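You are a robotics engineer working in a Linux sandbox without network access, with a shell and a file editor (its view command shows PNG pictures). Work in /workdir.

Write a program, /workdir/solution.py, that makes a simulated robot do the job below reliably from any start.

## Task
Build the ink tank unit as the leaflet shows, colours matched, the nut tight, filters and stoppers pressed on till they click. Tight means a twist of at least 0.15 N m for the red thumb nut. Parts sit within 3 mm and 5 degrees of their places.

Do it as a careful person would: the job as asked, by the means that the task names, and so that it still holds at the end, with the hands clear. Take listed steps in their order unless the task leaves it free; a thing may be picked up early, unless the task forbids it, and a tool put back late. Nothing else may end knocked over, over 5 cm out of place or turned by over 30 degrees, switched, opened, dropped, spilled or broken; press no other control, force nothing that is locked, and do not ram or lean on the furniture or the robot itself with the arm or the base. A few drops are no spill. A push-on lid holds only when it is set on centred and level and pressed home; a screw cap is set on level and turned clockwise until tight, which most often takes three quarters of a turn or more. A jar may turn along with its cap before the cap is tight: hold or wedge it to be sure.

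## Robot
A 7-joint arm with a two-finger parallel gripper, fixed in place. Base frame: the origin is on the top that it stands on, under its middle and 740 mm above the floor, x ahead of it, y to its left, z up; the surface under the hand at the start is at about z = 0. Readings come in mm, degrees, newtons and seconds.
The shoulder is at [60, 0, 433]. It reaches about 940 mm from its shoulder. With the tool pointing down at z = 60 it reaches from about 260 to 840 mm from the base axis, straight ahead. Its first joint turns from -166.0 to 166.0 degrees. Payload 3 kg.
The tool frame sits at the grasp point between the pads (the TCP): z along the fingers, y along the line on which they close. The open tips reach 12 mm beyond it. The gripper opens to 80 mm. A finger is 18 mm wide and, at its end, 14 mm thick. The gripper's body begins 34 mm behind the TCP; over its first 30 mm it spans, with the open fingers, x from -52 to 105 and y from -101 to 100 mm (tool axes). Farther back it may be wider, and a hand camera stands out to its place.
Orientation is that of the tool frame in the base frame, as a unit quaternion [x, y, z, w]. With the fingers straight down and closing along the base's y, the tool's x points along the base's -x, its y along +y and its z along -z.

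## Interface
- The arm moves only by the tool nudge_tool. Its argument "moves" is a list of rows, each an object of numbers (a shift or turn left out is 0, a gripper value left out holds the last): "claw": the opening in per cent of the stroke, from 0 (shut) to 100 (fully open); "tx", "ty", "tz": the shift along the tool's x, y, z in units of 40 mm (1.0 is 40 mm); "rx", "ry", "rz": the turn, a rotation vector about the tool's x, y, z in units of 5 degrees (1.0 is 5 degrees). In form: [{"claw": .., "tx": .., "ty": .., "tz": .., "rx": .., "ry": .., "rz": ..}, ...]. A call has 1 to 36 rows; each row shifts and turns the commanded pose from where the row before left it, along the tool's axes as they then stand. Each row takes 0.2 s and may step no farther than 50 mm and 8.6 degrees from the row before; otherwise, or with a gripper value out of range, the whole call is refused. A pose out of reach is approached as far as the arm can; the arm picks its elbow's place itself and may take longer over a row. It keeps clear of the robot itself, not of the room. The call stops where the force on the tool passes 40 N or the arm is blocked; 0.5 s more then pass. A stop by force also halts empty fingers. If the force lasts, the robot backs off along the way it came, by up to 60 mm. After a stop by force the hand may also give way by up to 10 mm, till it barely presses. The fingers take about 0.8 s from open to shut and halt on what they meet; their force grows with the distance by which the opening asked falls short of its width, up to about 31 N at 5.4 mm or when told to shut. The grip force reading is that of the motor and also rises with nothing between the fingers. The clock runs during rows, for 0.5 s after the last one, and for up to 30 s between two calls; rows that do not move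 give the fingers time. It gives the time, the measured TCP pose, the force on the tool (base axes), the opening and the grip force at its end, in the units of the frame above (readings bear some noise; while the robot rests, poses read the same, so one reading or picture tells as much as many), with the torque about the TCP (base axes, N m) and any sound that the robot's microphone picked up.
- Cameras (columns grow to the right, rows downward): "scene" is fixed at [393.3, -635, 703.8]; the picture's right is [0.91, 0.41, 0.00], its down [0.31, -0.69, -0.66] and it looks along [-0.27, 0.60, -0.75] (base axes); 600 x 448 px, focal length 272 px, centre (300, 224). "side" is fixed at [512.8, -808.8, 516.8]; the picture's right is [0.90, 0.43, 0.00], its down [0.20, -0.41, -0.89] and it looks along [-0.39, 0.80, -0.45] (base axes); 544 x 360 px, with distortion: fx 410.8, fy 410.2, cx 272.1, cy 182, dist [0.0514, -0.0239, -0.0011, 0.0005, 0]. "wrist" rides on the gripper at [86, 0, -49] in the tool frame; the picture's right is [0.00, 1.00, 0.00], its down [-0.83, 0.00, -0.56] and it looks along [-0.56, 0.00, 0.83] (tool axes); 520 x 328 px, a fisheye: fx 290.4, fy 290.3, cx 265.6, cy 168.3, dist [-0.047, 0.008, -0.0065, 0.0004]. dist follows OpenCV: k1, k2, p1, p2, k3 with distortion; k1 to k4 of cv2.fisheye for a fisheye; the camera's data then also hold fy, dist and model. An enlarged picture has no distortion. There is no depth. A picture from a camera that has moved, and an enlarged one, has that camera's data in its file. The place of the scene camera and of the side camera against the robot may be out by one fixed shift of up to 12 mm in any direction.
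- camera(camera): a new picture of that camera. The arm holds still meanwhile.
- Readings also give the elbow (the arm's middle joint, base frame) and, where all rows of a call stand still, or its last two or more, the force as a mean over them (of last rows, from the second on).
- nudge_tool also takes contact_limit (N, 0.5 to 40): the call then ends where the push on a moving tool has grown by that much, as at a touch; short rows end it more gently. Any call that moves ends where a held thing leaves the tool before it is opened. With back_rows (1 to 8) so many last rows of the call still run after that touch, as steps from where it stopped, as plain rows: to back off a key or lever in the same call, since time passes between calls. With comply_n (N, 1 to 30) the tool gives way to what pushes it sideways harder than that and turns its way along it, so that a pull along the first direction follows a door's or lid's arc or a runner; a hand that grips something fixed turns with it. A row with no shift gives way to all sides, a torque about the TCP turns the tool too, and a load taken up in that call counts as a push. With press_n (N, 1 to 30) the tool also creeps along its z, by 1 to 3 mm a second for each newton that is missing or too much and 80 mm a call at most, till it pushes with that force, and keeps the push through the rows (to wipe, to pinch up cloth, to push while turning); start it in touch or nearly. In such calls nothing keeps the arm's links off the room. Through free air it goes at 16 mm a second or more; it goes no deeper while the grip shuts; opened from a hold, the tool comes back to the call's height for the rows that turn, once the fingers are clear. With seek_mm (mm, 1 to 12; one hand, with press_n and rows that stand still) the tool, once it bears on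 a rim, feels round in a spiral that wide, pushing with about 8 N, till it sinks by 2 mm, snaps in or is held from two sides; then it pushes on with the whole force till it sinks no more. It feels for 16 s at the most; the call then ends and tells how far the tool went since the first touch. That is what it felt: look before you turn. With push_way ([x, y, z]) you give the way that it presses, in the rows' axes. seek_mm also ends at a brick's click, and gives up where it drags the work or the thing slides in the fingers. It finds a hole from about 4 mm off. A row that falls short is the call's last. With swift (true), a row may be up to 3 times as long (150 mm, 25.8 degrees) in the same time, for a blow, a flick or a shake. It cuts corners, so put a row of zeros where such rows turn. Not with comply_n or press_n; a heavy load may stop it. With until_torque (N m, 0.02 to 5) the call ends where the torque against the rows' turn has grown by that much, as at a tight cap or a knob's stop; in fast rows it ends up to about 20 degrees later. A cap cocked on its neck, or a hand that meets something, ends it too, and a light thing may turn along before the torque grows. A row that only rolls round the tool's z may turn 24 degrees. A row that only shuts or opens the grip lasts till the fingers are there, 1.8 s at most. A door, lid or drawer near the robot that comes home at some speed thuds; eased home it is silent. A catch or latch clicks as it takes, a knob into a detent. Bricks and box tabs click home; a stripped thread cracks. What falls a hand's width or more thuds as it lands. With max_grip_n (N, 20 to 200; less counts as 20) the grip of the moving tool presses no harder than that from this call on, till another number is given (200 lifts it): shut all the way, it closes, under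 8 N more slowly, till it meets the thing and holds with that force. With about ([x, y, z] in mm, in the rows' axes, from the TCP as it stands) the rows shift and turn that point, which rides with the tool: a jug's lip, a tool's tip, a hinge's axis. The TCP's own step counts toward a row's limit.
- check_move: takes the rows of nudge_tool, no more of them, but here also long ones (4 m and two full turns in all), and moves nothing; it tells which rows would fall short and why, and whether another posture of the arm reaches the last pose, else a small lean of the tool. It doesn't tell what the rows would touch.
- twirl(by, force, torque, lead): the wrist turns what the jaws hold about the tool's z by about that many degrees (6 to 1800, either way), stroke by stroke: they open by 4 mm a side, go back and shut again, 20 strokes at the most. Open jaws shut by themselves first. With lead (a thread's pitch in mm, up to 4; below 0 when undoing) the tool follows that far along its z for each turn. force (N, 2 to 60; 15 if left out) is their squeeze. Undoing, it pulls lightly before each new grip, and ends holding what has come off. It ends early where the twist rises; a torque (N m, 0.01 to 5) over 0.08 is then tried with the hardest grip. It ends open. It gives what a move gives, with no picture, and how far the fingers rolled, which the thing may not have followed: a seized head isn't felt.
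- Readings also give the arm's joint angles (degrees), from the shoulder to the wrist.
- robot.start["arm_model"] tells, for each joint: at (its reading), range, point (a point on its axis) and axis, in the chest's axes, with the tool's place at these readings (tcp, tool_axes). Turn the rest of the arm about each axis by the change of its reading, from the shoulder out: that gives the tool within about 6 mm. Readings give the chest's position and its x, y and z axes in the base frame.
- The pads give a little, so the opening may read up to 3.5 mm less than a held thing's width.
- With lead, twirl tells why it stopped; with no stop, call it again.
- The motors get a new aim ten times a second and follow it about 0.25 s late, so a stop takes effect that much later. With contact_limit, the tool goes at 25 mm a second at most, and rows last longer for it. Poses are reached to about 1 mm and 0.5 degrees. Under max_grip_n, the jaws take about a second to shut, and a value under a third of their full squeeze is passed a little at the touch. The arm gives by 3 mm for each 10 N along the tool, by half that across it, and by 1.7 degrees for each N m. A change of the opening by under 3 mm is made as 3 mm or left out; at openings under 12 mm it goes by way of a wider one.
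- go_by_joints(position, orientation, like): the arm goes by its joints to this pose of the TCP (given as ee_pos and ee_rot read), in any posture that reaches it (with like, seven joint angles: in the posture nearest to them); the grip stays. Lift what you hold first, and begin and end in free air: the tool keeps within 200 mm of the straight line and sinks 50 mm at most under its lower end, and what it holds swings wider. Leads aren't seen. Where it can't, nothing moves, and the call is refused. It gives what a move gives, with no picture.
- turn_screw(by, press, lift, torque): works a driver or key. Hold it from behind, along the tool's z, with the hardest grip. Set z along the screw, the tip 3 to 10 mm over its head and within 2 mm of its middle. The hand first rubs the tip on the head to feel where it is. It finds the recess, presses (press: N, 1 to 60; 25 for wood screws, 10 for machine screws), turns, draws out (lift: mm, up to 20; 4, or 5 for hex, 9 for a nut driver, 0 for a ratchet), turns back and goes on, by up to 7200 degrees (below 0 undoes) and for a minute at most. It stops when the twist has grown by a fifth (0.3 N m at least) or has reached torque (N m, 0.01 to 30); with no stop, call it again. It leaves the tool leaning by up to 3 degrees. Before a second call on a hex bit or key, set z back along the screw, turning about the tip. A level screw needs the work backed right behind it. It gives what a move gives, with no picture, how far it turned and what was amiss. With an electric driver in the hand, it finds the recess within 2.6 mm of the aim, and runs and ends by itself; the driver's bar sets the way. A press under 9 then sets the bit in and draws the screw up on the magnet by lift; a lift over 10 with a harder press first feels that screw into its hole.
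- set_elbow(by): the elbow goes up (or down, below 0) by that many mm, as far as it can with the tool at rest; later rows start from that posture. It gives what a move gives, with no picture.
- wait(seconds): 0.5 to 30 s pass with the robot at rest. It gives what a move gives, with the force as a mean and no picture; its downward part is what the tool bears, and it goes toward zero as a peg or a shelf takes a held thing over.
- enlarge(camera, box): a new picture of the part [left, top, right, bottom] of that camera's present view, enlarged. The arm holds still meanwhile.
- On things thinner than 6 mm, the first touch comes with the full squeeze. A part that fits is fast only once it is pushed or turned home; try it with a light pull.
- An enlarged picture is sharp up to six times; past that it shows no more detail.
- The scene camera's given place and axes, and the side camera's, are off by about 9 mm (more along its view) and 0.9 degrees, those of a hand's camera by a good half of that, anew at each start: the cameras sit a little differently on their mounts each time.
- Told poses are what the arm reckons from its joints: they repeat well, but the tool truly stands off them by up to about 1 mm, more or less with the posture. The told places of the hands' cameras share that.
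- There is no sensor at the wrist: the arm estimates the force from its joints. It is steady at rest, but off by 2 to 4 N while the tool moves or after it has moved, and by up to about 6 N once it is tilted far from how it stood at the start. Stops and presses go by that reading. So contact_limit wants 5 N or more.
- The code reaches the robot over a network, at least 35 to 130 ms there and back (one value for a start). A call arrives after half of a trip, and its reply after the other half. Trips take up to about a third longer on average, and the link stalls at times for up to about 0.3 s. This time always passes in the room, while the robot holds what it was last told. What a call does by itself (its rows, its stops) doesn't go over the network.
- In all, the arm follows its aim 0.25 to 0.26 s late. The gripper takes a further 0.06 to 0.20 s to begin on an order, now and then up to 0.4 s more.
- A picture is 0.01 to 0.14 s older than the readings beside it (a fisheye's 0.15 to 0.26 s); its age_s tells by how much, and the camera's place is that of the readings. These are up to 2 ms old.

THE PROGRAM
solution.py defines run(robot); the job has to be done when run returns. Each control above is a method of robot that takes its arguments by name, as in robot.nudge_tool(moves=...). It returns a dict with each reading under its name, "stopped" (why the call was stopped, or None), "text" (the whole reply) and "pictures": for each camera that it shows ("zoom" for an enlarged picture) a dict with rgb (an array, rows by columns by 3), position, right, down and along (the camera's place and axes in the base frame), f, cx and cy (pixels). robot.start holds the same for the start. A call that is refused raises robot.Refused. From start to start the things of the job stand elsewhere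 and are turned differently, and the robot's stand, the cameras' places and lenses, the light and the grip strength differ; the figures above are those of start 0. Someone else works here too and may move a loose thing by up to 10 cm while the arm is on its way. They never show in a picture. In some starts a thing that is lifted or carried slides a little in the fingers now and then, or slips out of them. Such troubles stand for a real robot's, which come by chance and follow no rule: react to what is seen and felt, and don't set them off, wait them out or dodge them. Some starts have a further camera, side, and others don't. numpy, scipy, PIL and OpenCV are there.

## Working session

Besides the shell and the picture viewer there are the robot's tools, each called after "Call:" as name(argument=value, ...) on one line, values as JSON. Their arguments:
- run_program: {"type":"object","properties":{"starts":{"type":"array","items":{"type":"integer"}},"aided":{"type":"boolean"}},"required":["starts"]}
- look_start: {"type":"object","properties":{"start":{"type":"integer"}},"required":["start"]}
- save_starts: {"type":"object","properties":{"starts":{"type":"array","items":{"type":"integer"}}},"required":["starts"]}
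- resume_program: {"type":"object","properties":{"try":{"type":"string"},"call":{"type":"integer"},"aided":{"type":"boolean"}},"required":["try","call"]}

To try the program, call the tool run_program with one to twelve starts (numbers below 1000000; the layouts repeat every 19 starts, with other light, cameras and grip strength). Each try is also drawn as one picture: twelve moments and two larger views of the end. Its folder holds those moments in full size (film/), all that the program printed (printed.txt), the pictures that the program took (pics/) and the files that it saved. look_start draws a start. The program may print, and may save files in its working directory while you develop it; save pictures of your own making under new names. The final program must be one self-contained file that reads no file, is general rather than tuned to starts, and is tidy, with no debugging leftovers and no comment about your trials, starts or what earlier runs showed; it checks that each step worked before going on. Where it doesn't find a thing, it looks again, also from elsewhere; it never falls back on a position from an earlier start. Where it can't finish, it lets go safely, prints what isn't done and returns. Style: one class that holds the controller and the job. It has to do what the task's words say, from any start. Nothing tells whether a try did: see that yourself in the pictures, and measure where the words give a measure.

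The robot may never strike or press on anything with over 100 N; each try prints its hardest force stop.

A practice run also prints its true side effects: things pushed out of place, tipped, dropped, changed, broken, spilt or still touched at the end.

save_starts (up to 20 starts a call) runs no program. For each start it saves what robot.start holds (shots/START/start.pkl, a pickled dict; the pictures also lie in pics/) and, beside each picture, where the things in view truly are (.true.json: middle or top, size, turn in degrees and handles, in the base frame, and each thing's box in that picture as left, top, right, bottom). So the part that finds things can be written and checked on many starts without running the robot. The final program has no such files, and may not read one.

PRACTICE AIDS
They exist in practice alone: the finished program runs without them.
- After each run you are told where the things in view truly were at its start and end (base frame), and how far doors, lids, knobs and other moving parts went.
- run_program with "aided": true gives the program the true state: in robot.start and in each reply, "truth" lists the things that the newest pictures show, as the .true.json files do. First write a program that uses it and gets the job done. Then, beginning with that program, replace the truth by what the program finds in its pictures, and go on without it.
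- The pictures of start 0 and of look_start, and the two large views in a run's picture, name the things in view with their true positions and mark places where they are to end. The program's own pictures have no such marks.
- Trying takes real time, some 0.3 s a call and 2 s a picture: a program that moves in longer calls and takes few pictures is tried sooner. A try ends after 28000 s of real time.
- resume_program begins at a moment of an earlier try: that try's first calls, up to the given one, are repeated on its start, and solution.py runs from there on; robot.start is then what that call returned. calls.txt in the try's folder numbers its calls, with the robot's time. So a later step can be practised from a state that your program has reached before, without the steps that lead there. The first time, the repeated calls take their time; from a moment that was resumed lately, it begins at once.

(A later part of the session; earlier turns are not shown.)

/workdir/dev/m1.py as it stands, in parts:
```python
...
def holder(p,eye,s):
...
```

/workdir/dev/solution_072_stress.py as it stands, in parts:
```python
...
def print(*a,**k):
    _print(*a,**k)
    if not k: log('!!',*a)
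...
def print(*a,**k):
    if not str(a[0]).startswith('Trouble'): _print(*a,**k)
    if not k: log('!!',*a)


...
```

Call:
run_program(starts=[192,193,194,195,196,197,198,199,200,201,202,203])

```text
start 192: the program ran to its end; ended at 1754 s after 938 calls; force stops 0; side effects: none; picture: runs/076_start192/film.png
truly, at the start (base frame, mm): ink tank holder middle [266.0, 50.0, 53.0], turned -90.0 degrees; cyan ink tank middle [269.0, 240.0, 48.0], turned -90.0 degrees; magenta ink tank middle [405.0, 140.0, 42.0], turned 98.0 degrees; yellow ink tank middle [195.0, 240.0, 48.0], turned -90.0 degrees; black ink tank middle [416.0, 239.0, 48.0], turned -43.0 degrees; clamp bar middle [286.0, 360.0, 19.0], turned 0.0 degrees; cyan stopper middle [214.0, -397.0, 8.0], turned -165.0 degrees; cyan air filter middle [364.0, -244.0, 15.0], turned -136.0 degrees; magenta stopper middle [21.0, -161.0, 8.0], turned 16.0 degrees; magenta air filter middle [285.0, -231.0, 15.0], turned 62.0 degrees; yellow stopper middle [229.0, -326.0, 14.0], turned -11.0 degrees; yellow air filter middle [361.0, 17.0, 9.0], turned 10.0 degrees; black stopper middle [174.0, -173.0, 14.0], turned -16.0 degrees; black air filter middle [419.0, -232.0, 15.0], turned 64.0 degrees; red thumb nut middle [363.0, -299.0, 14.0], turned 19.0 degrees; ink unit leaflet middle [586.0, 50.0, 133.0], turned -90.0 degrees
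truly, at the end (base frame, mm): ink tank holder middle [270.0, 48.0, 53.0], turned -88.0 degrees; cyan ink tank middle [268.0, 126.0, 51.0], turned -88.0 degrees; magenta ink tank middle [270.0, 80.0, 51.0], turned -88.0 degrees; yellow ink tank middle [272.0, 17.0, 51.0], turned -88.0 degrees; black ink tank middle [273.0, -29.0, 51.0], turned -88.0 degrees; clamp bar middle [271.0, 48.0, 90.0], turned -89.0 degrees; cyan stopper middle [252.0, 125.0, 96.0], turned -6.0 degrees; cyan air filter middle [284.0, 126.0, 97.0], turned 13.0 degrees; magenta stopper middle [254.0, 79.0, 96.0], turned -152.0 degrees; magenta air filter middle [286.0, 80.0, 97.0], turned 23.0 degrees; yellow stopper middle [256.0, 16.0, 96.0], turned -137.0 degrees; yellow air filter middle [288.0, 17.0, 97.0], turned 5.0 degrees; black stopper middle [257.0, -30.0, 96.0], turned 15.0 degrees; black air filter middle [289.0, -29.0, 97.0], turned 12.0 degrees; red thumb nut middle [270.0, 48.0, 102.0], turned -147.0 degrees; ink unit leaflet middle [586.0, 50.0, 133.0], turned -90.0 degrees
Trouble with the cyan tank: the unit is no longer where it was.
Trouble with the cyan tank: I find no clear way for the arm.
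The ink tank unit is built.

start 193: the program ran to its end; ended at 1605 s after 848 calls; force stops 0; side effects: none; picture: runs/076_start193/film.png
truly, at the start (base frame, mm): ink tank holder middle [266.0, 150.0, 53.0], turned -90.0 degrees; cyan ink tank middle [257.0, 394.0, 48.0], turned 86.0 degrees; magenta ink tank middle [379.0, 354.0, 48.0], turned 139.0 degrees; yellow ink tank middle [195.0, 340.0, 48.0], turned -90.0 degrees; black ink tank middle [408.0, 104.0, 42.0], turned 63.0 degrees; clamp bar middle [286.0, 460.0, 19.0], turned 0.0 degrees; cyan stopper middle [182.0, -311.0, 8.0], turned -151.0 degrees; cyan air filter middle [430.0, -82.0, 14.0], turned -161.0 degrees; magenta stopper middle [181.0, -251.0, 14.0], turned -16.0 degrees; magenta air filter middle [387.0, -103.0, 14.0], turned -41.0 degrees; yellow stopper middle [90.0, -270.0, 8.0], turned -132.0 degrees; yellow air filter middle [388.0, -16.0, 14.0], turned 155.0 degrees; black stopper middle [246.0, -226.0, 14.0], turned -14.0 degrees; black air filter middle [306.0, -270.0, 14.0], turned -124.0 degrees; red thumb nut middle [379.0, -177.0, 14.0], turned 168.0 degrees; ink unit leaflet middle [586.0, 150.0, 133.0], turned -90.0 degrees
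truly, at the end (base frame, mm): ink tank holder middle [266.0, 150.0, 53.0], turned -90.0 degrees; cyan ink tank middle [265.0, 228.0, 51.0], turned -89.0 degrees; magenta ink tank middle [266.0, 182.0, 51.0], turned -90.0 degrees; yellow ink tank middle [266.0, 118.0, 51.0], turned -90.0 degrees; black ink tank middle [266.0, 72.0, 51.0], turned -89.0 degrees; clamp bar middle [266.0, 149.0, 90.0], turned 90.0 degrees; cyan stopper middle [249.0, 228.0, 96.0], turned -10.0 degrees; cyan air filter middle [281.0, 228.0, 98.0], turned 13.0 degrees; magenta stopper middle [250.0, 182.0, 96.0], turned -11.0 degrees; magenta air filter middle [282.0, 182.0, 98.0], turned 22.0 degrees; yellow stopper middle [250.0, 117.0, 96.0], turned 107.0 degrees; yellow air filter middle [282.0, 118.0, 98.0], turned 0.0 degrees; black stopper middle [250.0, 72.0, 96.0], turned -11.0 degrees; black air filter middle [282.0, 72.0, 98.0], turned -12.0 degrees; red thumb nut middle [266.0, 150.0, 102.0], turned 0.0 degrees; ink unit leaflet middle [586.0, 150.0, 133.0], turned -90.0 degrees
The ink tank unit is built.

start 194: the program ran to its end; ended at 1215 s after 653 calls; force stops 0; side effects: none; picture: runs/076_start194/film.png
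truly, at the start (base frame, mm): ink tank holder middle [400.0, 266.0, 53.0], turned 0.0 degrees; cyan ink tank middle [210.0, 269.0, 48.0], turned 0.0 degrees; magenta ink tank middle [436.0, 374.0, 42.0], turned -108.0 degrees; yellow ink tank middle [210.0, 195.0, 48.0], turned 0.0 degrees; black ink tank middle [332.0, 382.0, 42.0], turned -172.0 degrees; clamp bar middle [90.0, 286.0, 19.0], turned 90.0 degrees; cyan stopper middle [746.0, 249.0, 14.0], turned 91.0 degrees; cyan air filter middle [738.0, 297.0, 15.0], turned -107.0 degrees; magenta stopper middle [603.0, 75.0, 8.0], turned 118.0 degrees; magenta air filter middle [750.0, 384.0, 15.0], turned 86.0 degrees; yellow stopper middle [684.0, 179.0, 14.0], turned -147.0 degrees; yellow air filter middle [409.0, 448.0, 9.0], turned 60.0 degrees; black stopper middle [689.0, 235.0, 14.0], turned -86.0 degrees; black air filter middle [714.0, 343.0, 15.0], turned -12.0 degrees; red thumb nut middle [638.0, 298.0, 14.0], turned 140.0 degrees; ink fittings tray middle [698.0, 307.0, 8.0], turned 3.0 degrees
truly, at the end (base frame, mm): ink tank holder middle [423.0, 204.0, 53.0], turned -2.0 degrees; cyan ink tank middle [345.0, 207.0, 51.0], turned -2.0 degrees; magenta ink tank middle [392.0, 205.0, 51.0], turned -2.0 degrees; yellow ink tank middle [456.0, 203.0, 51.0], turned -2.0 degrees; black ink tank middle [502.0, 201.0, 51.0], turned -2.0 degrees; clamp bar middle [424.0, 204.0, 90.0], turned 178.0 degrees; cyan stopper middle [345.0, 191.0, 96.0], turned 101.0 degrees; cyan air filter middle [346.0, 223.0, 97.0], turned 77.0 degrees; magenta stopper middle [391.0, 189.0, 96.0], turned -101.0 degrees; magenta air filter middle [392.0, 221.0, 97.0], turned 107.0 degrees; yellow stopper middle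 [455.0, 187.0, 96.0], turned -72.0 degrees; yellow air filter middle [456.0, 219.0, 97.0], turned 79.0 degrees; black stopper middle [501.0, 185.0, 96.0], turned -72.0 degrees; black air filter middle [502.0, 217.0, 97.0], turned 65.0 degrees; red thumb nut middle [423.0, 204.0, 102.0], turned 153.0 degrees
Trouble with the cyan tank: the unit is no longer where it was.
The ink tank unit is built.

start 195: the program ran to its end; ended at 1576 s after 815 calls; force stops 0; side effects: none; picture: runs/076_start195/film.png
truly, at the start (base frame, mm): ink tank holder middle [506.0, 201.0, 53.0], turned -135.0 degrees; cyan ink tank middle [540.0, 513.0, 42.0], turned -38.0 degrees; magenta ink tank middle [747.0, 228.0, 48.0], turned -135.0 degrees; yellow ink tank middle [638.0, 430.0, 48.0], turned 12.0 degrees; black ink tank middle [621.0, 121.0, 42.0], turned -66.0 degrees; clamp bar middle [740.0, 406.0, 19.0], turned -45.0 degrees; cyan stopper middle [281.0, 41.0, 14.0], turned 148.0 degrees; cyan air filter middle [334.0, -143.0, 15.0], turned -40.0 degrees; magenta stopper middle [173.0, -98.0, 8.0], turned -143.0 degrees; magenta air filter middle [308.0, -32.0, 15.0], turned 78.0 degrees; yellow stopper middle [216.0, -12.0, 14.0], turned 157.0 degrees; yellow air filter middle [551.0, 98.0, 9.0], turned 28.0 degrees; black stopper middle [213.0, 160.0, 8.0], turned -98.0 degrees; black air filter middle [431.0, -97.0, 15.0], turned 86.0 degrees; red thumb nut middle [386.0, -48.0, 14.0], turned -10.0 degrees; ink fittings tray middle [330.0, -33.0, 8.0], turned -135.0 degrees
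truly, at the end (base frame, mm): ink tank holder middle [505.0, 200.0, 53.0], turned -135.0 degrees; cyan ink tank middle [560.0, 256.0, 51.0], turned -135.0 degrees; magenta ink tank middle [528.0, 223.0, 51.0], turned -135.0 degrees; yellow ink tank middle [483.0, 177.0, 51.0], turned -134.0 degrees; black ink tank middle [451.0, 145.0, 51.0], turned -135.0 degrees; clamp bar middle [505.0, 200.0, 90.0], turned -135.0 degrees; cyan stopper middle [549.0, 267.0, 96.0], turned -28.0 degrees; cyan air filter middle [571.0, 244.0, 97.0], turned -32.0 degrees; magenta stopper middle [516.0, 235.0, 96.0], turned 43.0 degrees; magenta air filter middle [539.0, 212.0, 97.0], turned -156.0 degrees; yellow stopper middle [472.0, 188.0, 96.0], turned 164.0 degrees; yellow air filter middle [495.0, 166.0, 97.0], turned -45.0 degrees; black stopper middle [440.0, 156.0, 96.0], turned -79.0 degrees; black air filter middle [463.0, 134.0, 97.0], turned -31.0 degrees; red thumb nut middle [505.0, 200.0, 102.0], turned 100.0 degrees; ink fittings tray middle [350.0, -12.0, 8.0], turned -132.0 degrees
Trouble with the thumb nut: the thumb nut is no longer where it was.
The ink tank unit is built.

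start 196: the program ran to its end; ended at 1601 s after 847 calls; force stops 0; side effects: none; picture: runs/076_start196/film.png
truly, at the start (base frame, mm): ink tank holder middle [266.0, 50.0, 53.0], turned -90.0 degrees; cyan ink tank middle [247.0, 296.0, 48.0], turned 81.0 degrees; magenta ink tank middle [415.0, 69.0, 42.0], turned -126.0 degrees; yellow ink tank middle [195.0, 240.0, 48.0], turned -90.0 degrees; black ink tank middle [371.0, 142.0, 42.0], turned 99.0 degrees; clamp bar middle [286.0, 360.0, 19.0], turned 0.0 degrees; cyan stopper middle [232.0, -395.0, 9.0], turned -91.0 degrees; cyan air filter middle [379.0, -259.0, 15.0], turned -39.0 degrees; magenta stopper middle [58.0, -204.0, 8.0], turned -102.0 degrees; magenta air filter middle [366.0, -300.0, 15.0], turned 5.0 degrees; yellow stopper middle [1.0, -199.0, 8.0], turned -149.0 degrees; yellow air filter middle [407.0, -19.0, 9.0], turned -98.0 degrees; black stopper middle [174.0, -320.0, 14.0], turned -78.0 degrees; black air filter middle [319.0, -288.0, 15.0], turned 143.0 degrees; red thumb nut middle [382.0, -218.0, 14.0], turned 23.0 degrees; ink fittings tray middle [306.0, -240.0, 8.0], turned -90.0 degrees
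truly, at the end (base frame, mm): ink tank holder middle [267.0, 52.0, 53.0], turned -89.0 degrees; cyan ink tank middle [266.0, 130.0, 51.0], turned -90.0 degrees; magenta ink tank middle [267.0, 84.0, 51.0], turned -89.0 degrees; yellow ink tank middle [267.0, 20.0, 51.0], turned -89.0 degrees; black ink tank middle [267.0, -26.0, 51.0], turned -89.0 degrees; clamp bar middle [266.0, 53.0, 90.0], turned 91.0 degrees; cyan stopper middle [250.0, 130.0, 96.0], turned -35.0 degrees; cyan air filter middle [282.0, 130.0, 97.0], turned -41.0 degrees; magenta stopper middle [251.0, 84.0, 96.0], turned 108.0 degrees; magenta air filter middle [283.0, 85.0, 97.0], turned 0.0 degrees; yellow stopper middle [251.0, 20.0, 96.0], turned 86.0 degrees; yellow air filter middle [283.0, 21.0, 97.0], turned -12.0 degrees; black stopper middle [251.0, -27.0, 96.0], turned 13.0 degrees; black air filter middle [283.0, -26.0, 97.0], turned 11.0 degrees; red thumb nut middle [267.0, 52.0, 102.0], turned 105.0 degrees; ink unit leaflet middle [582.0, 30.0, 133.0], turned -91.0 degrees
The ink tank unit is built.

start 197: the program ran to its end; ended at 1494 s after 805 calls; force stops 0; side effects: none; picture: runs/076_start197/film.png
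truly, at the start (base frame, mm): ink tank holder middle [266.0, 50.0, 53.0], turned -90.0 degrees; cyan ink tank middle [269.0, 240.0, 48.0], turned -90.0 degrees; magenta ink tank middle [352.0, 257.0, 48.0], turned -92.0 degrees; yellow ink tank middle [229.0, 300.0, 48.0], turned 81.0 degrees; black ink tank middle [370.0, 45.0, 42.0], turned -82.0 degrees; clamp bar middle [286.0, 360.0, 19.0], turned 0.0 degrees; cyan stopper middle [170.0, -410.0, 8.0], turned -129.0 degrees; cyan air filter middle [327.0, -331.0, 15.0], turned 68.0 degrees; magenta stopper middle [229.0, -412.0, 8.0], turned -33.0 degrees; magenta air filter middle [361.0, -210.0, 15.0], turned 105.0 degrees; yellow stopper middle [79.0, -207.0, 8.0], turned 63.0 degrees; yellow air filter middle [401.0, -9.0, 9.0], turned 161.0 degrees; black stopper middle [248.0, -357.0, 14.0], turned -79.0 degrees; black air filter middle [413.0, -263.0, 15.0], turned -81.0 degrees; red thumb nut middle [307.0, -403.0, 8.0], turned 155.0 degrees; ink unit leaflet middle [586.0, 50.0, 133.0], turned -90.0 degrees
truly, at the end (base frame, mm): ink tank holder middle [266.0, 50.0, 53.0], turned -90.0 degrees; cyan ink tank middle [267.0, 128.0, 51.0], turned -90.0 degrees; magenta ink tank middle [266.0, 81.0, 51.0], turned -90.0 degrees; yellow ink tank middle [266.0, 18.0, 52.0], turned -90.0 degrees; black ink tank middle [266.0, -29.0, 52.0], turned -90.0 degrees; clamp bar middle [265.0, 51.0, 90.0], turned 89.0 degrees; cyan stopper middle [251.0, 128.0, 96.0], turned 2.0 degrees; cyan air filter middle [283.0, 128.0, 98.0], turned -1.0 degrees; magenta stopper middle [250.0, 81.0, 96.0], turned 77.0 degrees; magenta air filter middle [282.0, 81.0, 98.0], turned 29.0 degrees; yellow stopper middle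 [250.0, 18.0, 96.0], turned 5.0 degrees; yellow air filter middle [282.0, 18.0, 98.0], turned 3.0 degrees; black stopper middle [250.0, -28.0, 96.0], turned -19.0 degrees; black air filter middle [282.0, -29.0, 98.0], turned -11.0 degrees; red thumb nut middle [266.0, 50.0, 102.0], turned 88.0 degrees; ink unit leaflet middle [586.0, 50.0, 133.0], turned -90.0 degrees
Trouble with the magenta filter: the magenta filter is no longer where it was.
Trouble with the magenta stopper: the held thing left the tool.
The ink tank unit is built.

start 198: the program ran to its end; ended at 1730 s after 886 calls; force stops 0; side effects: none; picture: runs/076_start198/film.png
truly, at the start (base frame, mm): ink tank holder middle [266.0, 50.0, 53.0], turned -90.0 degrees; cyan ink tank middle [269.0, 240.0, 48.0], turned -90.0 degrees; magenta ink tank middle [411.0, -32.0, 42.0], turned -129.0 degrees; yellow ink tank middle [195.0, 240.0, 48.0], turned -90.0 degrees; black ink tank middle [397.0, 101.0, 42.0], turned 127.0 degrees; clamp bar middle [286.0, 360.0, 19.0], turned 0.0 degrees; cyan stopper middle [242.0, -249.0, 14.0], turned 42.0 degrees; cyan air filter middle [299.0, -218.0, 14.0], turned -81.0 degrees; magenta stopper middle [79.0, -407.0, 8.0], turned 91.0 degrees; magenta air filter middle [364.0, -355.0, 15.0], turned 53.0 degrees; yellow stopper middle [139.0, -215.0, 8.0], turned -103.0 degrees; yellow air filter middle [362.0, 30.0, 9.0], turned -18.0 degrees; black stopper middle [15.0, -313.0, 8.0], turned -53.0 degrees; black air filter middle [399.0, -232.0, 15.0], turned -54.0 degrees; red thumb nut middle [320.0, -307.0, 14.0], turned -122.0 degrees; ink fittings tray middle [306.0, -240.0, 8.0], turned -90.0 degrees
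truly, at the end (base frame, mm): ink tank holder middle [267.0, 49.0, 53.0], turned -89.0 degrees; cyan ink tank middle [266.0, 127.0, 51.0], turned -89.0 degrees; magenta ink tank middle [267.0, 81.0, 51.0], turned -89.0 degrees; yellow ink tank middle [267.0, 17.0, 51.0], turned -89.0 degrees; black ink tank middle [267.0, -29.0, 52.0], turned -89.0 degrees; clamp bar middle [267.0, 50.0, 90.0], turned 91.0 degrees; cyan stopper middle [250.0, 127.0, 96.0], turned -16.0 degrees; cyan air filter middle [282.0, 128.0, 98.0], turned 11.0 degrees; magenta stopper middle [251.0, 81.0, 96.0], turned -39.0 degrees; magenta air filter middle [283.0, 81.0, 98.0], turned -137.0 degrees; yellow stopper middle [251.0, 17.0, 96.0], turned -93.0 degrees; yellow air filter middle [283.0, 17.0, 98.0], turned 3.0 degrees; black stopper middle [251.0, -29.0, 96.0], turned 178.0 degrees; black air filter middle [283.0, -28.0, 98.0], turned 3.0 degrees; red thumb nut middle [267.0, 49.0, 102.0], turned 119.0 degrees; ink unit leaflet middle [586.0, 50.0, 133.0], turned -90.0 degrees
Trouble with the magenta tank: the held thing left the tool.
The ink tank unit is built.

start 199: the program ran to its end; ended at 1362 s after 737 calls; force stops 0; side effects: none; picture: runs/076_start199/film.png
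truly, at the start (base frame, mm): ink tank holder middle [450.0, 266.0, 53.0], turned 0.0 degrees; cyan ink tank middle [196.0, 207.0, 48.0], turned -76.0 degrees; magenta ink tank middle [487.0, 429.0, 42.0], turned -54.0 degrees; yellow ink tank middle [260.0, 195.0, 48.0], turned 0.0 degrees; black ink tank middle [376.0, 380.0, 42.0], turned -68.0 degrees; clamp bar middle [140.0, 286.0, 19.0], turned 90.0 degrees; cyan stopper middle [690.0, 86.0, 8.0], turned 171.0 degrees; cyan air filter middle [676.0, 273.0, 15.0], turned -145.0 degrees; magenta stopper middle [687.0, 13.0, 8.0], turned 72.0 degrees; magenta air filter middle [711.0, 399.0, 15.0], turned 100.0 degrees; yellow stopper middle [825.0, 132.0, 8.0], turned -149.0 degrees; yellow air filter middle [631.0, 355.0, 15.0], turned 91.0 degrees; black stopper middle [735.0, 178.0, 14.0], turned 152.0 degrees; black air filter middle [786.0, 390.0, 15.0], turned 12.0 degrees; red thumb nut middle [778.0, 311.0, 14.0], turned -5.0 degrees; ink unit leaflet middle [428.0, 581.0, 133.0], turned 1.0 degrees
truly, at the end (base frame, mm): ink tank holder middle [450.0, 265.0, 53.0], turned 0.0 degrees; cyan ink tank middle [372.0, 266.0, 51.0], turned 0.0 degrees; magenta ink tank middle [418.0, 266.0, 51.0], turned 1.0 degrees; yellow ink tank middle [482.0, 266.0, 51.0], turned 0.0 degrees; black ink tank middle [528.0, 266.0, 51.0], turned 0.0 degrees; clamp bar middle [450.0, 266.0, 90.0], turned -180.0 degrees; cyan stopper middle [372.0, 250.0, 96.0], turned -24.0 degrees; cyan air filter middle [372.0, 282.0, 97.0], turned 109.0 degrees; magenta stopper middle [418.0, 250.0, 96.0], turned -99.0 degrees; magenta air filter middle [417.0, 282.0, 97.0], turned 111.0 degrees; yellow stopper middle [482.0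, 250.0, 96.0], turned 53.0 degrees; yellow air filter middle [482.0, 282.0, 97.0], turned 91.0 degrees; black stopper middle [528.0, 250.0, 96.0], turned -49.0 degrees; black air filter middle [528.0, 282.0, 97.0], turned 67.0 degrees; red thumb nut middle [450.0, 265.0, 102.0], turned 106.0 degrees
The ink tank unit is built.

start 200: the program ran to its end; ended at 1869 s after 999 calls; force stops 0; side effects: none; picture: runs/076_start200/film.png
truly, at the start (base frame, mm): ink tank holder middle [266.0, 250.0, 53.0], turned -90.0 degrees; cyan ink tank middle [269.0, 440.0, 48.0], turned -90.0 degrees; magenta ink tank middle [387.0, 238.0, 42.0], turned 72.0 degrees; yellow ink tank middle [195.0, 440.0, 48.0], turned -90.0 degrees; black ink tank middle [343.0, 440.0, 48.0], turned -90.0 degrees; clamp bar middle [286.0, 560.0, 19.0], turned 0.0 degrees; cyan stopper middle [226.0, -132.0, 14.0], turned 170.0 degrees; cyan air filter middle [306.0, -191.0, 15.0], turned -128.0 degrees; magenta stopper middle [234.0, -3.0, 14.0], turned -145.0 degrees; magenta air filter middle [317.0, -152.0, 14.0], turned 71.0 degrees; yellow air filter middle [388.0, 310.0, 9.0], turned -95.0 degrees; black stopper middle [229.0, -196.0, 15.0], turned 91.0 degrees; black air filter middle [264.0, -134.0, 15.0], turned 92.0 degrees; red thumb nut middle [338.0, -51.0, 14.0], turned -118.0 degrees; ink fittings tray middle [302.0, -65.0, 8.0], turned -92.0 degrees; ink unit leaflet middle [586.0, 250.0, 133.0], turned -90.0 degrees
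truly, at the end (base frame, mm): ink tank holder middle [265.0, 249.0, 53.0], turned -91.0 degrees; cyan ink tank middle [267.0, 327.0, 52.0], turned -91.0 degrees; magenta ink tank middle [266.0, 281.0, 51.0], turned -91.0 degrees; yellow ink tank middle [265.0, 217.0, 51.0], turned -90.0 degrees; black ink tank middle [265.0, 171.0, 51.0], turned -91.0 degrees; clamp bar middle [265.0, 249.0, 90.0], turned -90.0 degrees; cyan stopper middle [251.0, 327.0, 96.0], turned 57.0 degrees; cyan air filter middle [283.0, 327.0, 98.0], turned 25.0 degrees; magenta stopper middle [250.0, 281.0, 96.0], turned 116.0 degrees; magenta air filter middle [282.0, 281.0, 98.0], turned 20.0 degrees; yellow stopper middle [249.0, 218.0, 96.0], turned -78.0 degrees; yellow air filter middle [281.0, 217.0, 98.0], turned -23.0 degrees; black stopper middle [249.0, 172.0, 96.0], turned 12.0 degrees; black air filter middle [281.0, 171.0, 98.0], turned -4.0 degrees; red thumb nut middle [265.0, 249.0, 102.0], turned 32.0 degrees; ink unit leaflet middle [586.0, 250.0, 133.0], turned -90.0 degrees
Trouble with the black filter: the held thing left the tool.
Trouble with the yellow stopper: stopped in row 1: the held thing left the tool.
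The ink tank unit is built.

start 201: the program ran to its end; ended at 1493 s after 802 calls; force stops 0; side effects: none; picture: runs/076_start201/film.png
truly, at the start (base frame, mm): ink tank holder middle [266.0, 150.0, 53.0], turned -90.0 degrees; cyan ink tank middle [222.0, 408.0, 48.0], turned -167.0 degrees; magenta ink tank middle [366.0, 156.0, 42.0], turned -62.0 degrees; yellow ink tank middle [195.0, 340.0, 48.0], turned -90.0 degrees; black ink tank middle [320.0, 336.0, 48.0], turned -61.0 degrees; clamp bar middle [286.0, 460.0, 19.0], turned 0.0 degrees; cyan stopper middle [239.0, -137.0, 14.0], turned 36.0 degrees; cyan air filter middle [352.0, -119.0, 15.0], turned 126.0 degrees; magenta stopper middle [175.0, -103.0, 14.0], turned 8.0 degrees; magenta air filter middle [346.0, -298.0, 10.0], turned -34.0 degrees; yellow stopper middle [207.0, -339.0, 8.0], turned 60.0 degrees; yellow air filter middle [397.0, 64.0, 9.0], turned -83.0 degrees; black stopper middle [103.0, -202.0, 8.0], turned 99.0 degrees; black air filter middle [428.0, -91.0, 15.0], turned 173.0 degrees; red thumb nut middle [351.0, -215.0, 14.0], turned -60.0 degrees; ink fittings tray middle [306.0, -140.0, 8.0], turned -90.0 degrees
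truly, at the end (base frame, mm): ink tank holder middle [266.0, 149.0, 53.0], turned -90.0 degrees; cyan ink tank middle [267.0, 226.0, 51.0], turned -90.0 degrees; magenta ink tank middle [266.0, 181.0, 51.0], turned -91.0 degrees; yellow ink tank middle [265.0, 117.0, 52.0], turned -90.0 degrees; black ink tank middle [266.0, 71.0, 52.0], turned -90.0 degrees; clamp bar middle [266.0, 149.0, 90.0], turned 90.0 degrees; cyan stopper middle [251.0, 227.0, 96.0], turned -12.0 degrees; cyan air filter middle [283.0, 226.0, 98.0], turned 12.0 degrees; magenta stopper middle [250.0, 182.0, 96.0], turned -156.0 degrees; magenta air filter middle [282.0, 181.0, 98.0], turned -20.0 degrees; yellow stopper middle [249.0, 117.0, 96.0], turned -135.0 degrees; yellow air filter middle [281.0, 117.0, 98.0], turned -22.0 degrees; black stopper middle [250.0, 71.0, 96.0], turned 1.0 degrees; black air filter middle [282.0, 70.0, 98.0], turned 10.0 degrees; red thumb nut middle [266.0, 149.0, 102.0], turned 172.0 degrees; ink unit leaflet middle [581.0, 158.0, 133.0], turned -91.0 degrees
The ink tank unit is built.

start 202: the program ran to its end; ended at 1320 s after 717 calls; force stops 0; side effects: none; picture: runs/076_start202/film.png
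truly, at the start (base frame, mm): ink tank holder middle [450.0, 266.0, 53.0], turned 0.0 degrees; cyan ink tank middle [260.0, 269.0, 48.0], turned 0.0 degrees; magenta ink tank middle [246.0, 392.0, 48.0], turned -28.0 degrees; yellow ink tank middle [260.0, 195.0, 48.0], turned 0.0 degrees; black ink tank middle [386.0, 401.0, 42.0], turned 14.0 degrees; clamp bar middle [140.0, 286.0, 19.0], turned 90.0 degrees; cyan stopper middle [798.0, 142.0, 8.0], turned -53.0 degrees; cyan air filter middle [718.0, 299.0, 14.0], turned -88.0 degrees; magenta stopper middle [862.0, 237.0, 14.0], turned -1.0 degrees; magenta air filter middle [806.0, 359.0, 14.0], turned 12.0 degrees; yellow stopper middle [705.0, 231.0, 14.0], turned 72.0 degrees; yellow air filter middle [491.0, 356.0, 9.0], turned -153.0 degrees; black stopper middle [746.0, 122.0, 8.0], turned -3.0 degrees; black air filter middle [690.0, 394.0, 14.0], turned -60.0 degrees; red thumb nut middle [833.0, 313.0, 14.0], turned 68.0 degrees; ink tank tray middle [160.0, 306.0, 7.0], turned 0.0 degrees
truly, at the end (base frame, mm): ink tank holder middle [449.0, 264.0, 53.0], turned -1.0 degrees; cyan ink tank middle [371.0, 265.0, 51.0], turned -1.0 degrees; magenta ink tank middle [417.0, 264.0, 51.0], turned 0.0 degrees; yellow ink tank middle [481.0, 263.0, 51.0], turned -1.0 degrees; black ink tank middle [526.0, 262.0, 51.0], turned -1.0 degrees; clamp bar middle [449.0, 263.0, 90.0], turned 179.0 degrees; cyan stopper middle [371.0, 249.0, 96.0], turned 77.0 degrees; cyan air filter middle [371.0, 281.0, 97.0], turned 76.0 degrees; magenta stopper middle [417.0, 248.0, 96.0], turned -135.0 degrees; magenta air filter middle [417.0, 280.0, 97.0], turned 46.0 degrees; yellow stopper middle [481.0, 247.0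, 96.0], turned -35.0 degrees; yellow air filter middle [481.0, 279.0, 97.0], turned 104.0 degrees; black stopper middle [526.0, 246.0, 96.0], turned -62.0 degrees; black air filter middle [527.0, 278.0, 97.0], turned 68.0 degrees; red thumb nut middle [449.0, 264.0, 102.0], turned -176.0 degrees
The ink tank unit is built.

start 203: the program ran to its end; ended at 1584 s after 849 calls; force stops 0; side effects: none; picture: runs/076_start203/film.png
truly, at the start (base frame, mm): ink tank holder middle [266.0, 50.0, 53.0], turned -90.0 degrees; cyan ink tank middle [107.0, 308.0, 42.0], turned -20.0 degrees; magenta ink tank middle [370.0, 99.0, 42.0], turned 15.0 degrees; yellow ink tank middle [240.0, 306.0, 48.0], turned 158.0 degrees; black ink tank middle [443.0, -1.0, 42.0], turned 141.0 degrees; clamp bar middle [286.0, 360.0, 19.0], turned 0.0 degrees; cyan stopper middle [188.0, -341.0, 14.0], turned -86.0 degrees; cyan air filter middle [325.0, -188.0, 14.0], turned 149.0 degrees; magenta stopper middle [244.0, -187.0, 14.0], turned -35.0 degrees; magenta air filter middle [400.0, -182.0, 14.0], turned -90.0 degrees; yellow stopper middle [61.0, -235.0, 8.0], turned -109.0 degrees; yellow air filter middle [358.0, 37.0, 9.0], turned 39.0 degrees; black stopper middle [164.0, -171.0, 14.0], turned -147.0 degrees; black air filter middle [349.0, -237.0, 14.0], turned -69.0 degrees; red thumb nut middle [389.0, -259.0, 14.0], turned 126.0 degrees; ink fittings tray middle [306.0, -240.0, 8.0], turned -90.0 degrees
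truly, at the end (base frame, mm): ink tank holder middle [268.0, 49.0, 53.0], turned -91.0 degrees; cyan ink tank middle [269.0, 127.0, 51.0], turned -91.0 degrees; magenta ink tank middle [268.0, 81.0, 51.0], turned -91.0 degrees; yellow ink tank middle [267.0, 17.0, 51.0], turned -90.0 degrees; black ink tank middle [267.0, -28.0, 52.0], turned -91.0 degrees; clamp bar middle [267.0, 49.0, 90.0], turned 89.0 degrees; cyan stopper middle [253.0, 127.0, 96.0], turned 100.0 degrees; cyan air filter middle [285.0, 127.0, 98.0], turned -11.0 degrees; magenta stopper middle [252.0, 82.0, 96.0], turned 130.0 degrees; magenta air filter middle [284.0, 81.0, 98.0], turned 25.0 degrees; yellow stopper middle [251.0, 17.0, 96.0], turned 116.0 degrees; yellow air filter middle [283.0, 17.0, 98.0], turned -76.0 degrees; black stopper middle [251.0, -28.0, 96.0], turned 32.0 degrees; black air filter middle [283.0, -28.0, 98.0], turned -14.0 degrees; red thumb nut middle [268.0, 49.0, 102.0], turned -41.0 degrees; ink unit leaflet middle [586.0, 50.0, 133.0], turned -90.0 degrees
Trouble with the yellow filter: the yellow filter is no longer where it was.
The ink tank unit is built.
```

```bash
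cd /workdir && cmp solution.py dev/solution_076.py && echo same && ls runs/076_start194 runs/076_start194/film && python3 - <<'E'
import numpy as np
# holder(x,y,turn); tanks c,m,y,k (x,y,z,turn); bar; stoppers c,m,y,k; filters c,m,y,k; nut  -- copied from the run's reply
D={
192:[(270,48,-88),[(268,126,51,-88),(270,80,51,-88),(272,17,51,-88),(273,-29,51,-88)],(271,48,90,-89),[(252,125,96),(254,79,96),(256,16,96),(257,-30,96)],[(284,126,97),(286,80,97),(288,17,97),(289,-29,97)],(270,48,102)],
193:[(266,150,-90),[(265,228,51,-89),(266,182,51,-90),(266,118,51,-90),(266,72,51,-89)],(266,149,90,90),[(249,228,96),(250,182,96),(250,117,96),(250,72,96)],[(281,228,98),(282,182,98),(282,118,98),(282,72,98)],(266,150,102)],
194:[(423,204,-2),[(345,207,51,-2),(392,205,51,-2),(456,203,51,-2),(502,201,51,-2)],(424,204,90,178),[(345,191,96),(391,189,96),(455,187,96),(501,185,96)],[(346,223,97),(392,221,97),(456,219,97),(502,217,97)],(423,204,102)],
195:[(505,200,-135),[(560,256,51,-135),(528,223,51,-135),(483,177,51,-134),(451,145,51,-135)],(505,200,90,-135),[(549,267,96),(516,235,96),(472,188,96),(440,156,96)],[(571,244,97),(539,212,97),(495,166,97),(463,134,97)],(505,200,102)],
196:[(267,52,-89),[(266,130,51,-90),(267,84,51,-89),(267,20,51,-89),(267,-26,51,-89)],(266,53,90,91),[(250,130,96),(251,84,96),(251,20,96),(251,-27,96)],[(282,130,97),(283,85,97),(283,21,97),(283,-26,97)],(267,52,102)],
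197:[(266,50,-90),[(267,128,51,-90),(266,81,51,-90),(266,18,52,-90),(266,-29,52,-90)],(265,51,90,89),[(251,128,96),(250,81,96),(250,18,96),(250,-28,96)],[(283,128,98),(282,81,98),(282,18,98),(282,-29,98)],(266,50,102)],
198:[(267,49,-89),[(266,127,51,-89),(267,81,51,-89),(267,17,51,-89),(267,-29,52,-89)],(267,50,90,91),[(250,127,96),(251,81,96),(251,17,96),(251,-29,96)],[(282,128,98),(283,81,98),(283,17,98),(283,-28,98)],(267,49,102)],
199:[(450,265,0),[(372,266,51,0),(418,266,51,1),(482,266,51,0),(528,266,51,0)],(450,266,90,-180),[(372,250,96),(418,250,96),(482,250,96),(528,250,96)],[(372,282,97),(417,282,97),(482,282,97),(528,282,97)],(450,265,102)],
200:[(265,249,-91),[(267,327,52,-91),(266,281,51,-91),(265,217,51,-90),(265,171,51,-91)],(265,249,90,-90),[(251,327,96),(250,281,96),(249,218,96),(249,172,96)],[(283,327,98),(282,281,98),(281,217,98),(281,171,98)],(265,249,102)],
201:[(266,149,-90),[(267,226,51,-90),(266,181,51,-91),(265,117,52,-90),(266,71,52,-90)],(266,149,90,90),[(251,227,96),(250,182,96),(249,117,96),(250,71,96)],[(283,226,98),(282,181,98),(281,117,98),(282,70,98)],(266,149,102)],
202:[(449,264,-1),[(371,265,51,-1),(417,264,51,0),(481,263,51,-1),(526,262,51,-1)],(449,263,90,179),[(371,249,96),(417,248,96),(481,247,96),(526,246,96)],[(371,281,97),(417,280,97),(481,279,97),(527,278,97)],(449,264,102)],
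203:[(268,49,-91),[(269,127,51,-91),(268,81,51,-91),(267,17,51,-90),(267,-28,52,-91)],(267,49,90,89),[(253,127,96),(252,82,96),(251,17,96),(251,-28,96)],[(285,127,98),(284,81,98),(283,17,98),(283,-28,98)],(268,49,102)]}
X=(-77.8,-32,32,77.8)
for s,(h,T,b,S,F,n) in D.items():
    a=np.radians(h[2]); R=np.array([[np.cos(a),np.sin(a)],[-np.sin(a),np.cos(a)]]); loc=lambda p:R@(np.array(p[:2])-h[:2])
    e=[np.linalg.norm(loc(p)-(x,y)) for P,y in((T,0),(S,-16),(F,16)) for p,x in zip(P,X)]+[np.linalg.norm(loc(b)),np.linalg.norm(loc(n))]
    t=[abs(p[3]-h[2]) for p in T]+[abs((b[3]-h[2]+90)%180-90)]
    print(s,'worst offset %.1f mm'%max(e),'worst turn',max(t))
E
python3 - <<'E'
import cv2,glob,numpy as np
ims=[]
for r in sorted(glob.glob('/workdir/runs/076_*')):
    f=sorted(glob.glob(r+'/film/*'))
    im=cv2.imread([x for x in f if x.endswith(('png','jpg'))][11]); im=cv2.resize(im,(480,360)); cv2.putText(im,r[-3:],(5,22),0,0.7,(255,255,255),2); ims.append(im)
cv2.imwrite('/tmp/ends.png',np.vstack([np.hstack(ims[i:i+4]) for i in (0,4,8)]))
E
```

```text
same
runs/076_start194:
calls.txt
film
film.png
pics
printed.txt
solution.py

runs/076_start194/film:
00_0s.png
01_52s.png
02_75s.png
03_144s.png
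04_211s.png
05_263s.png
06_366s.png
07_453s.png
08_714s.png
09_982s.png
10_1091s.png
11_1215s.png
192 worst offset 1.3 mm worst turn 1
193 worst offset 1.0 mm worst turn 1
194 worst offset 1.3 mm worst turn 0
195 worst offset 1.7 mm worst turn 1
196 worst offset 1.6 mm worst turn 1
197 worst offset 1.4 mm worst turn 1
198 worst offset 1.4 mm worst turn 0
199 worst offset 1.4 mm worst turn 1
200 worst offset 1.4 mm worst turn 1
201 worst offset 1.3 mm worst turn 1
202 worst offset 1.0 mm worst turn 1
203 worst offset 1.1 mm worst turn 1
```

View /workdir/runs/076_start194/film.png

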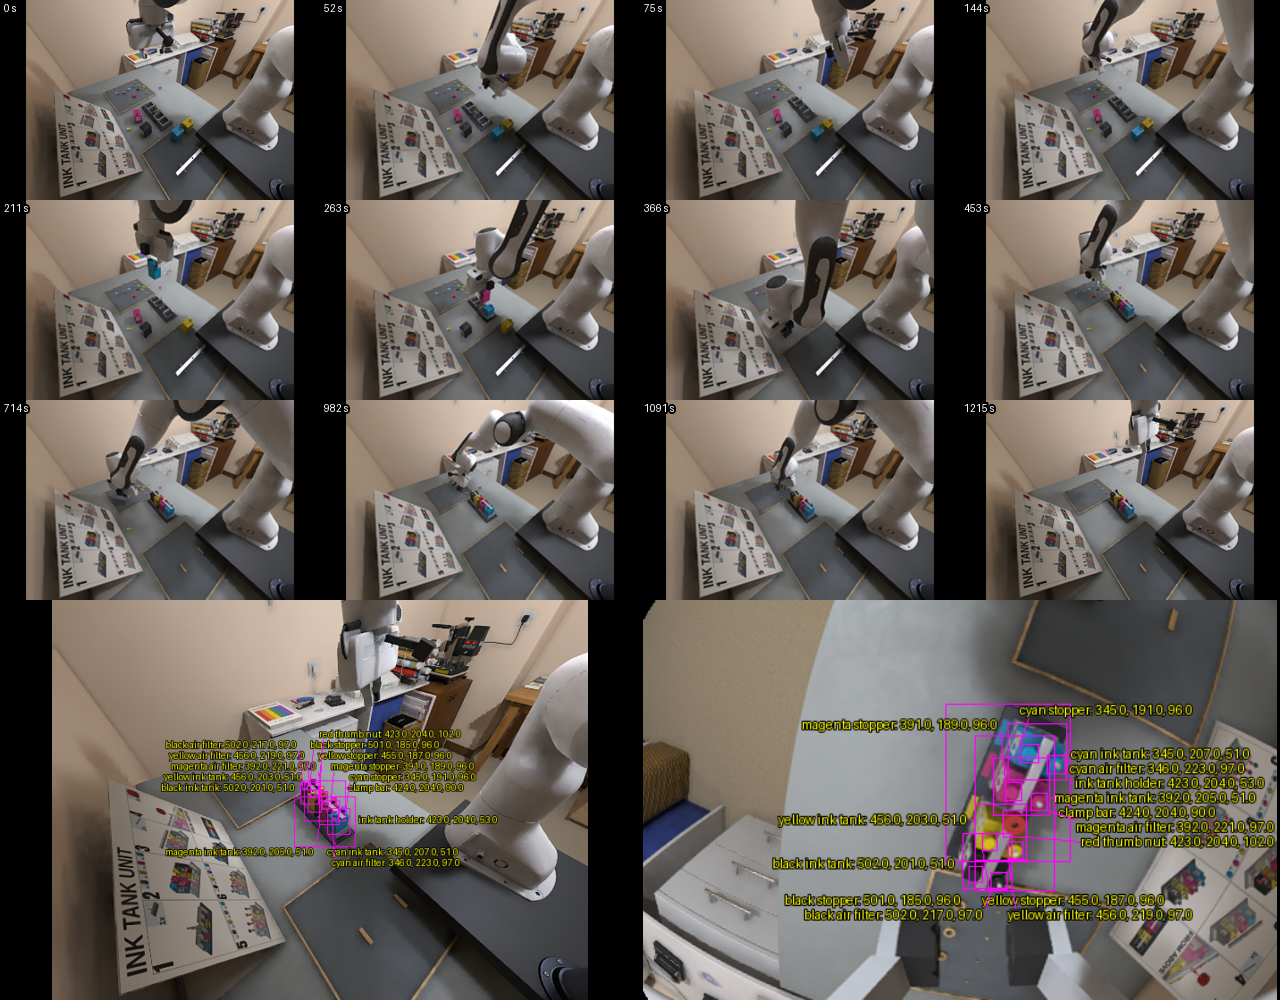

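View /tmp/ends.png

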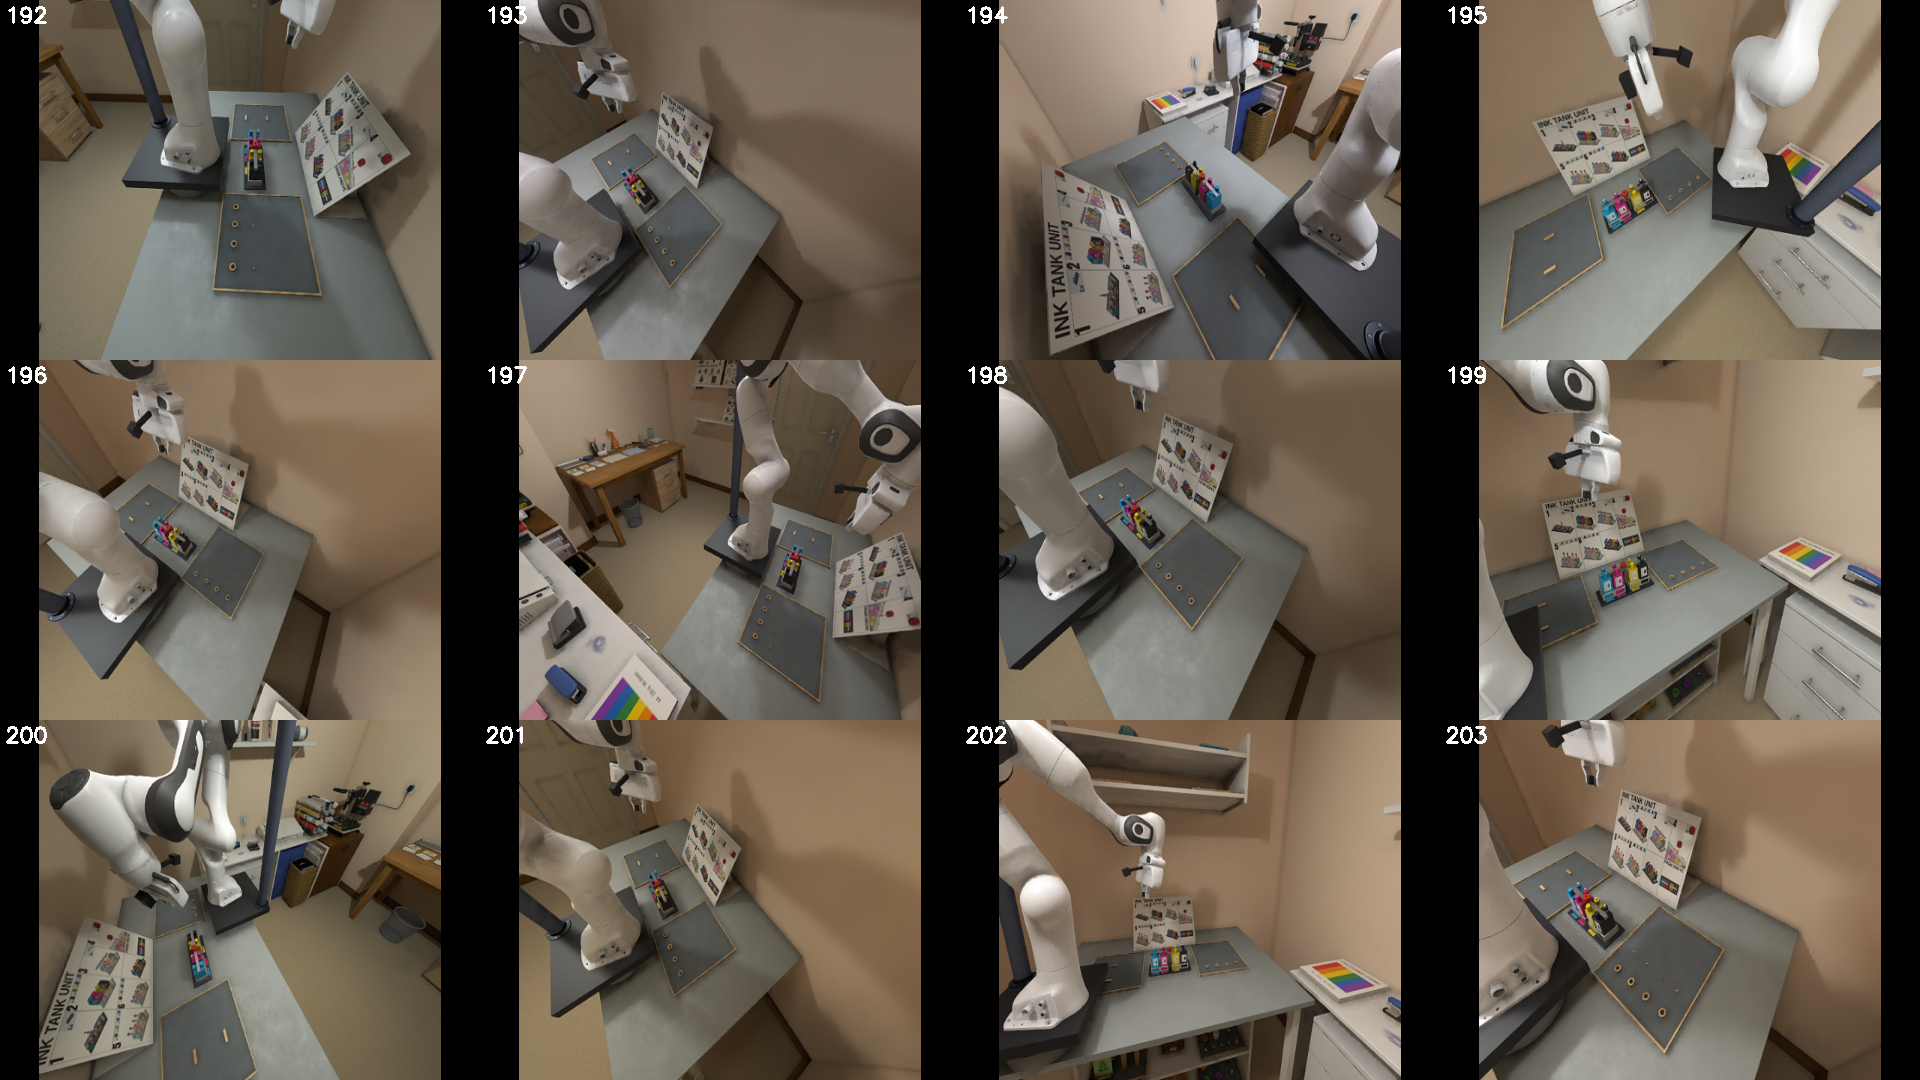

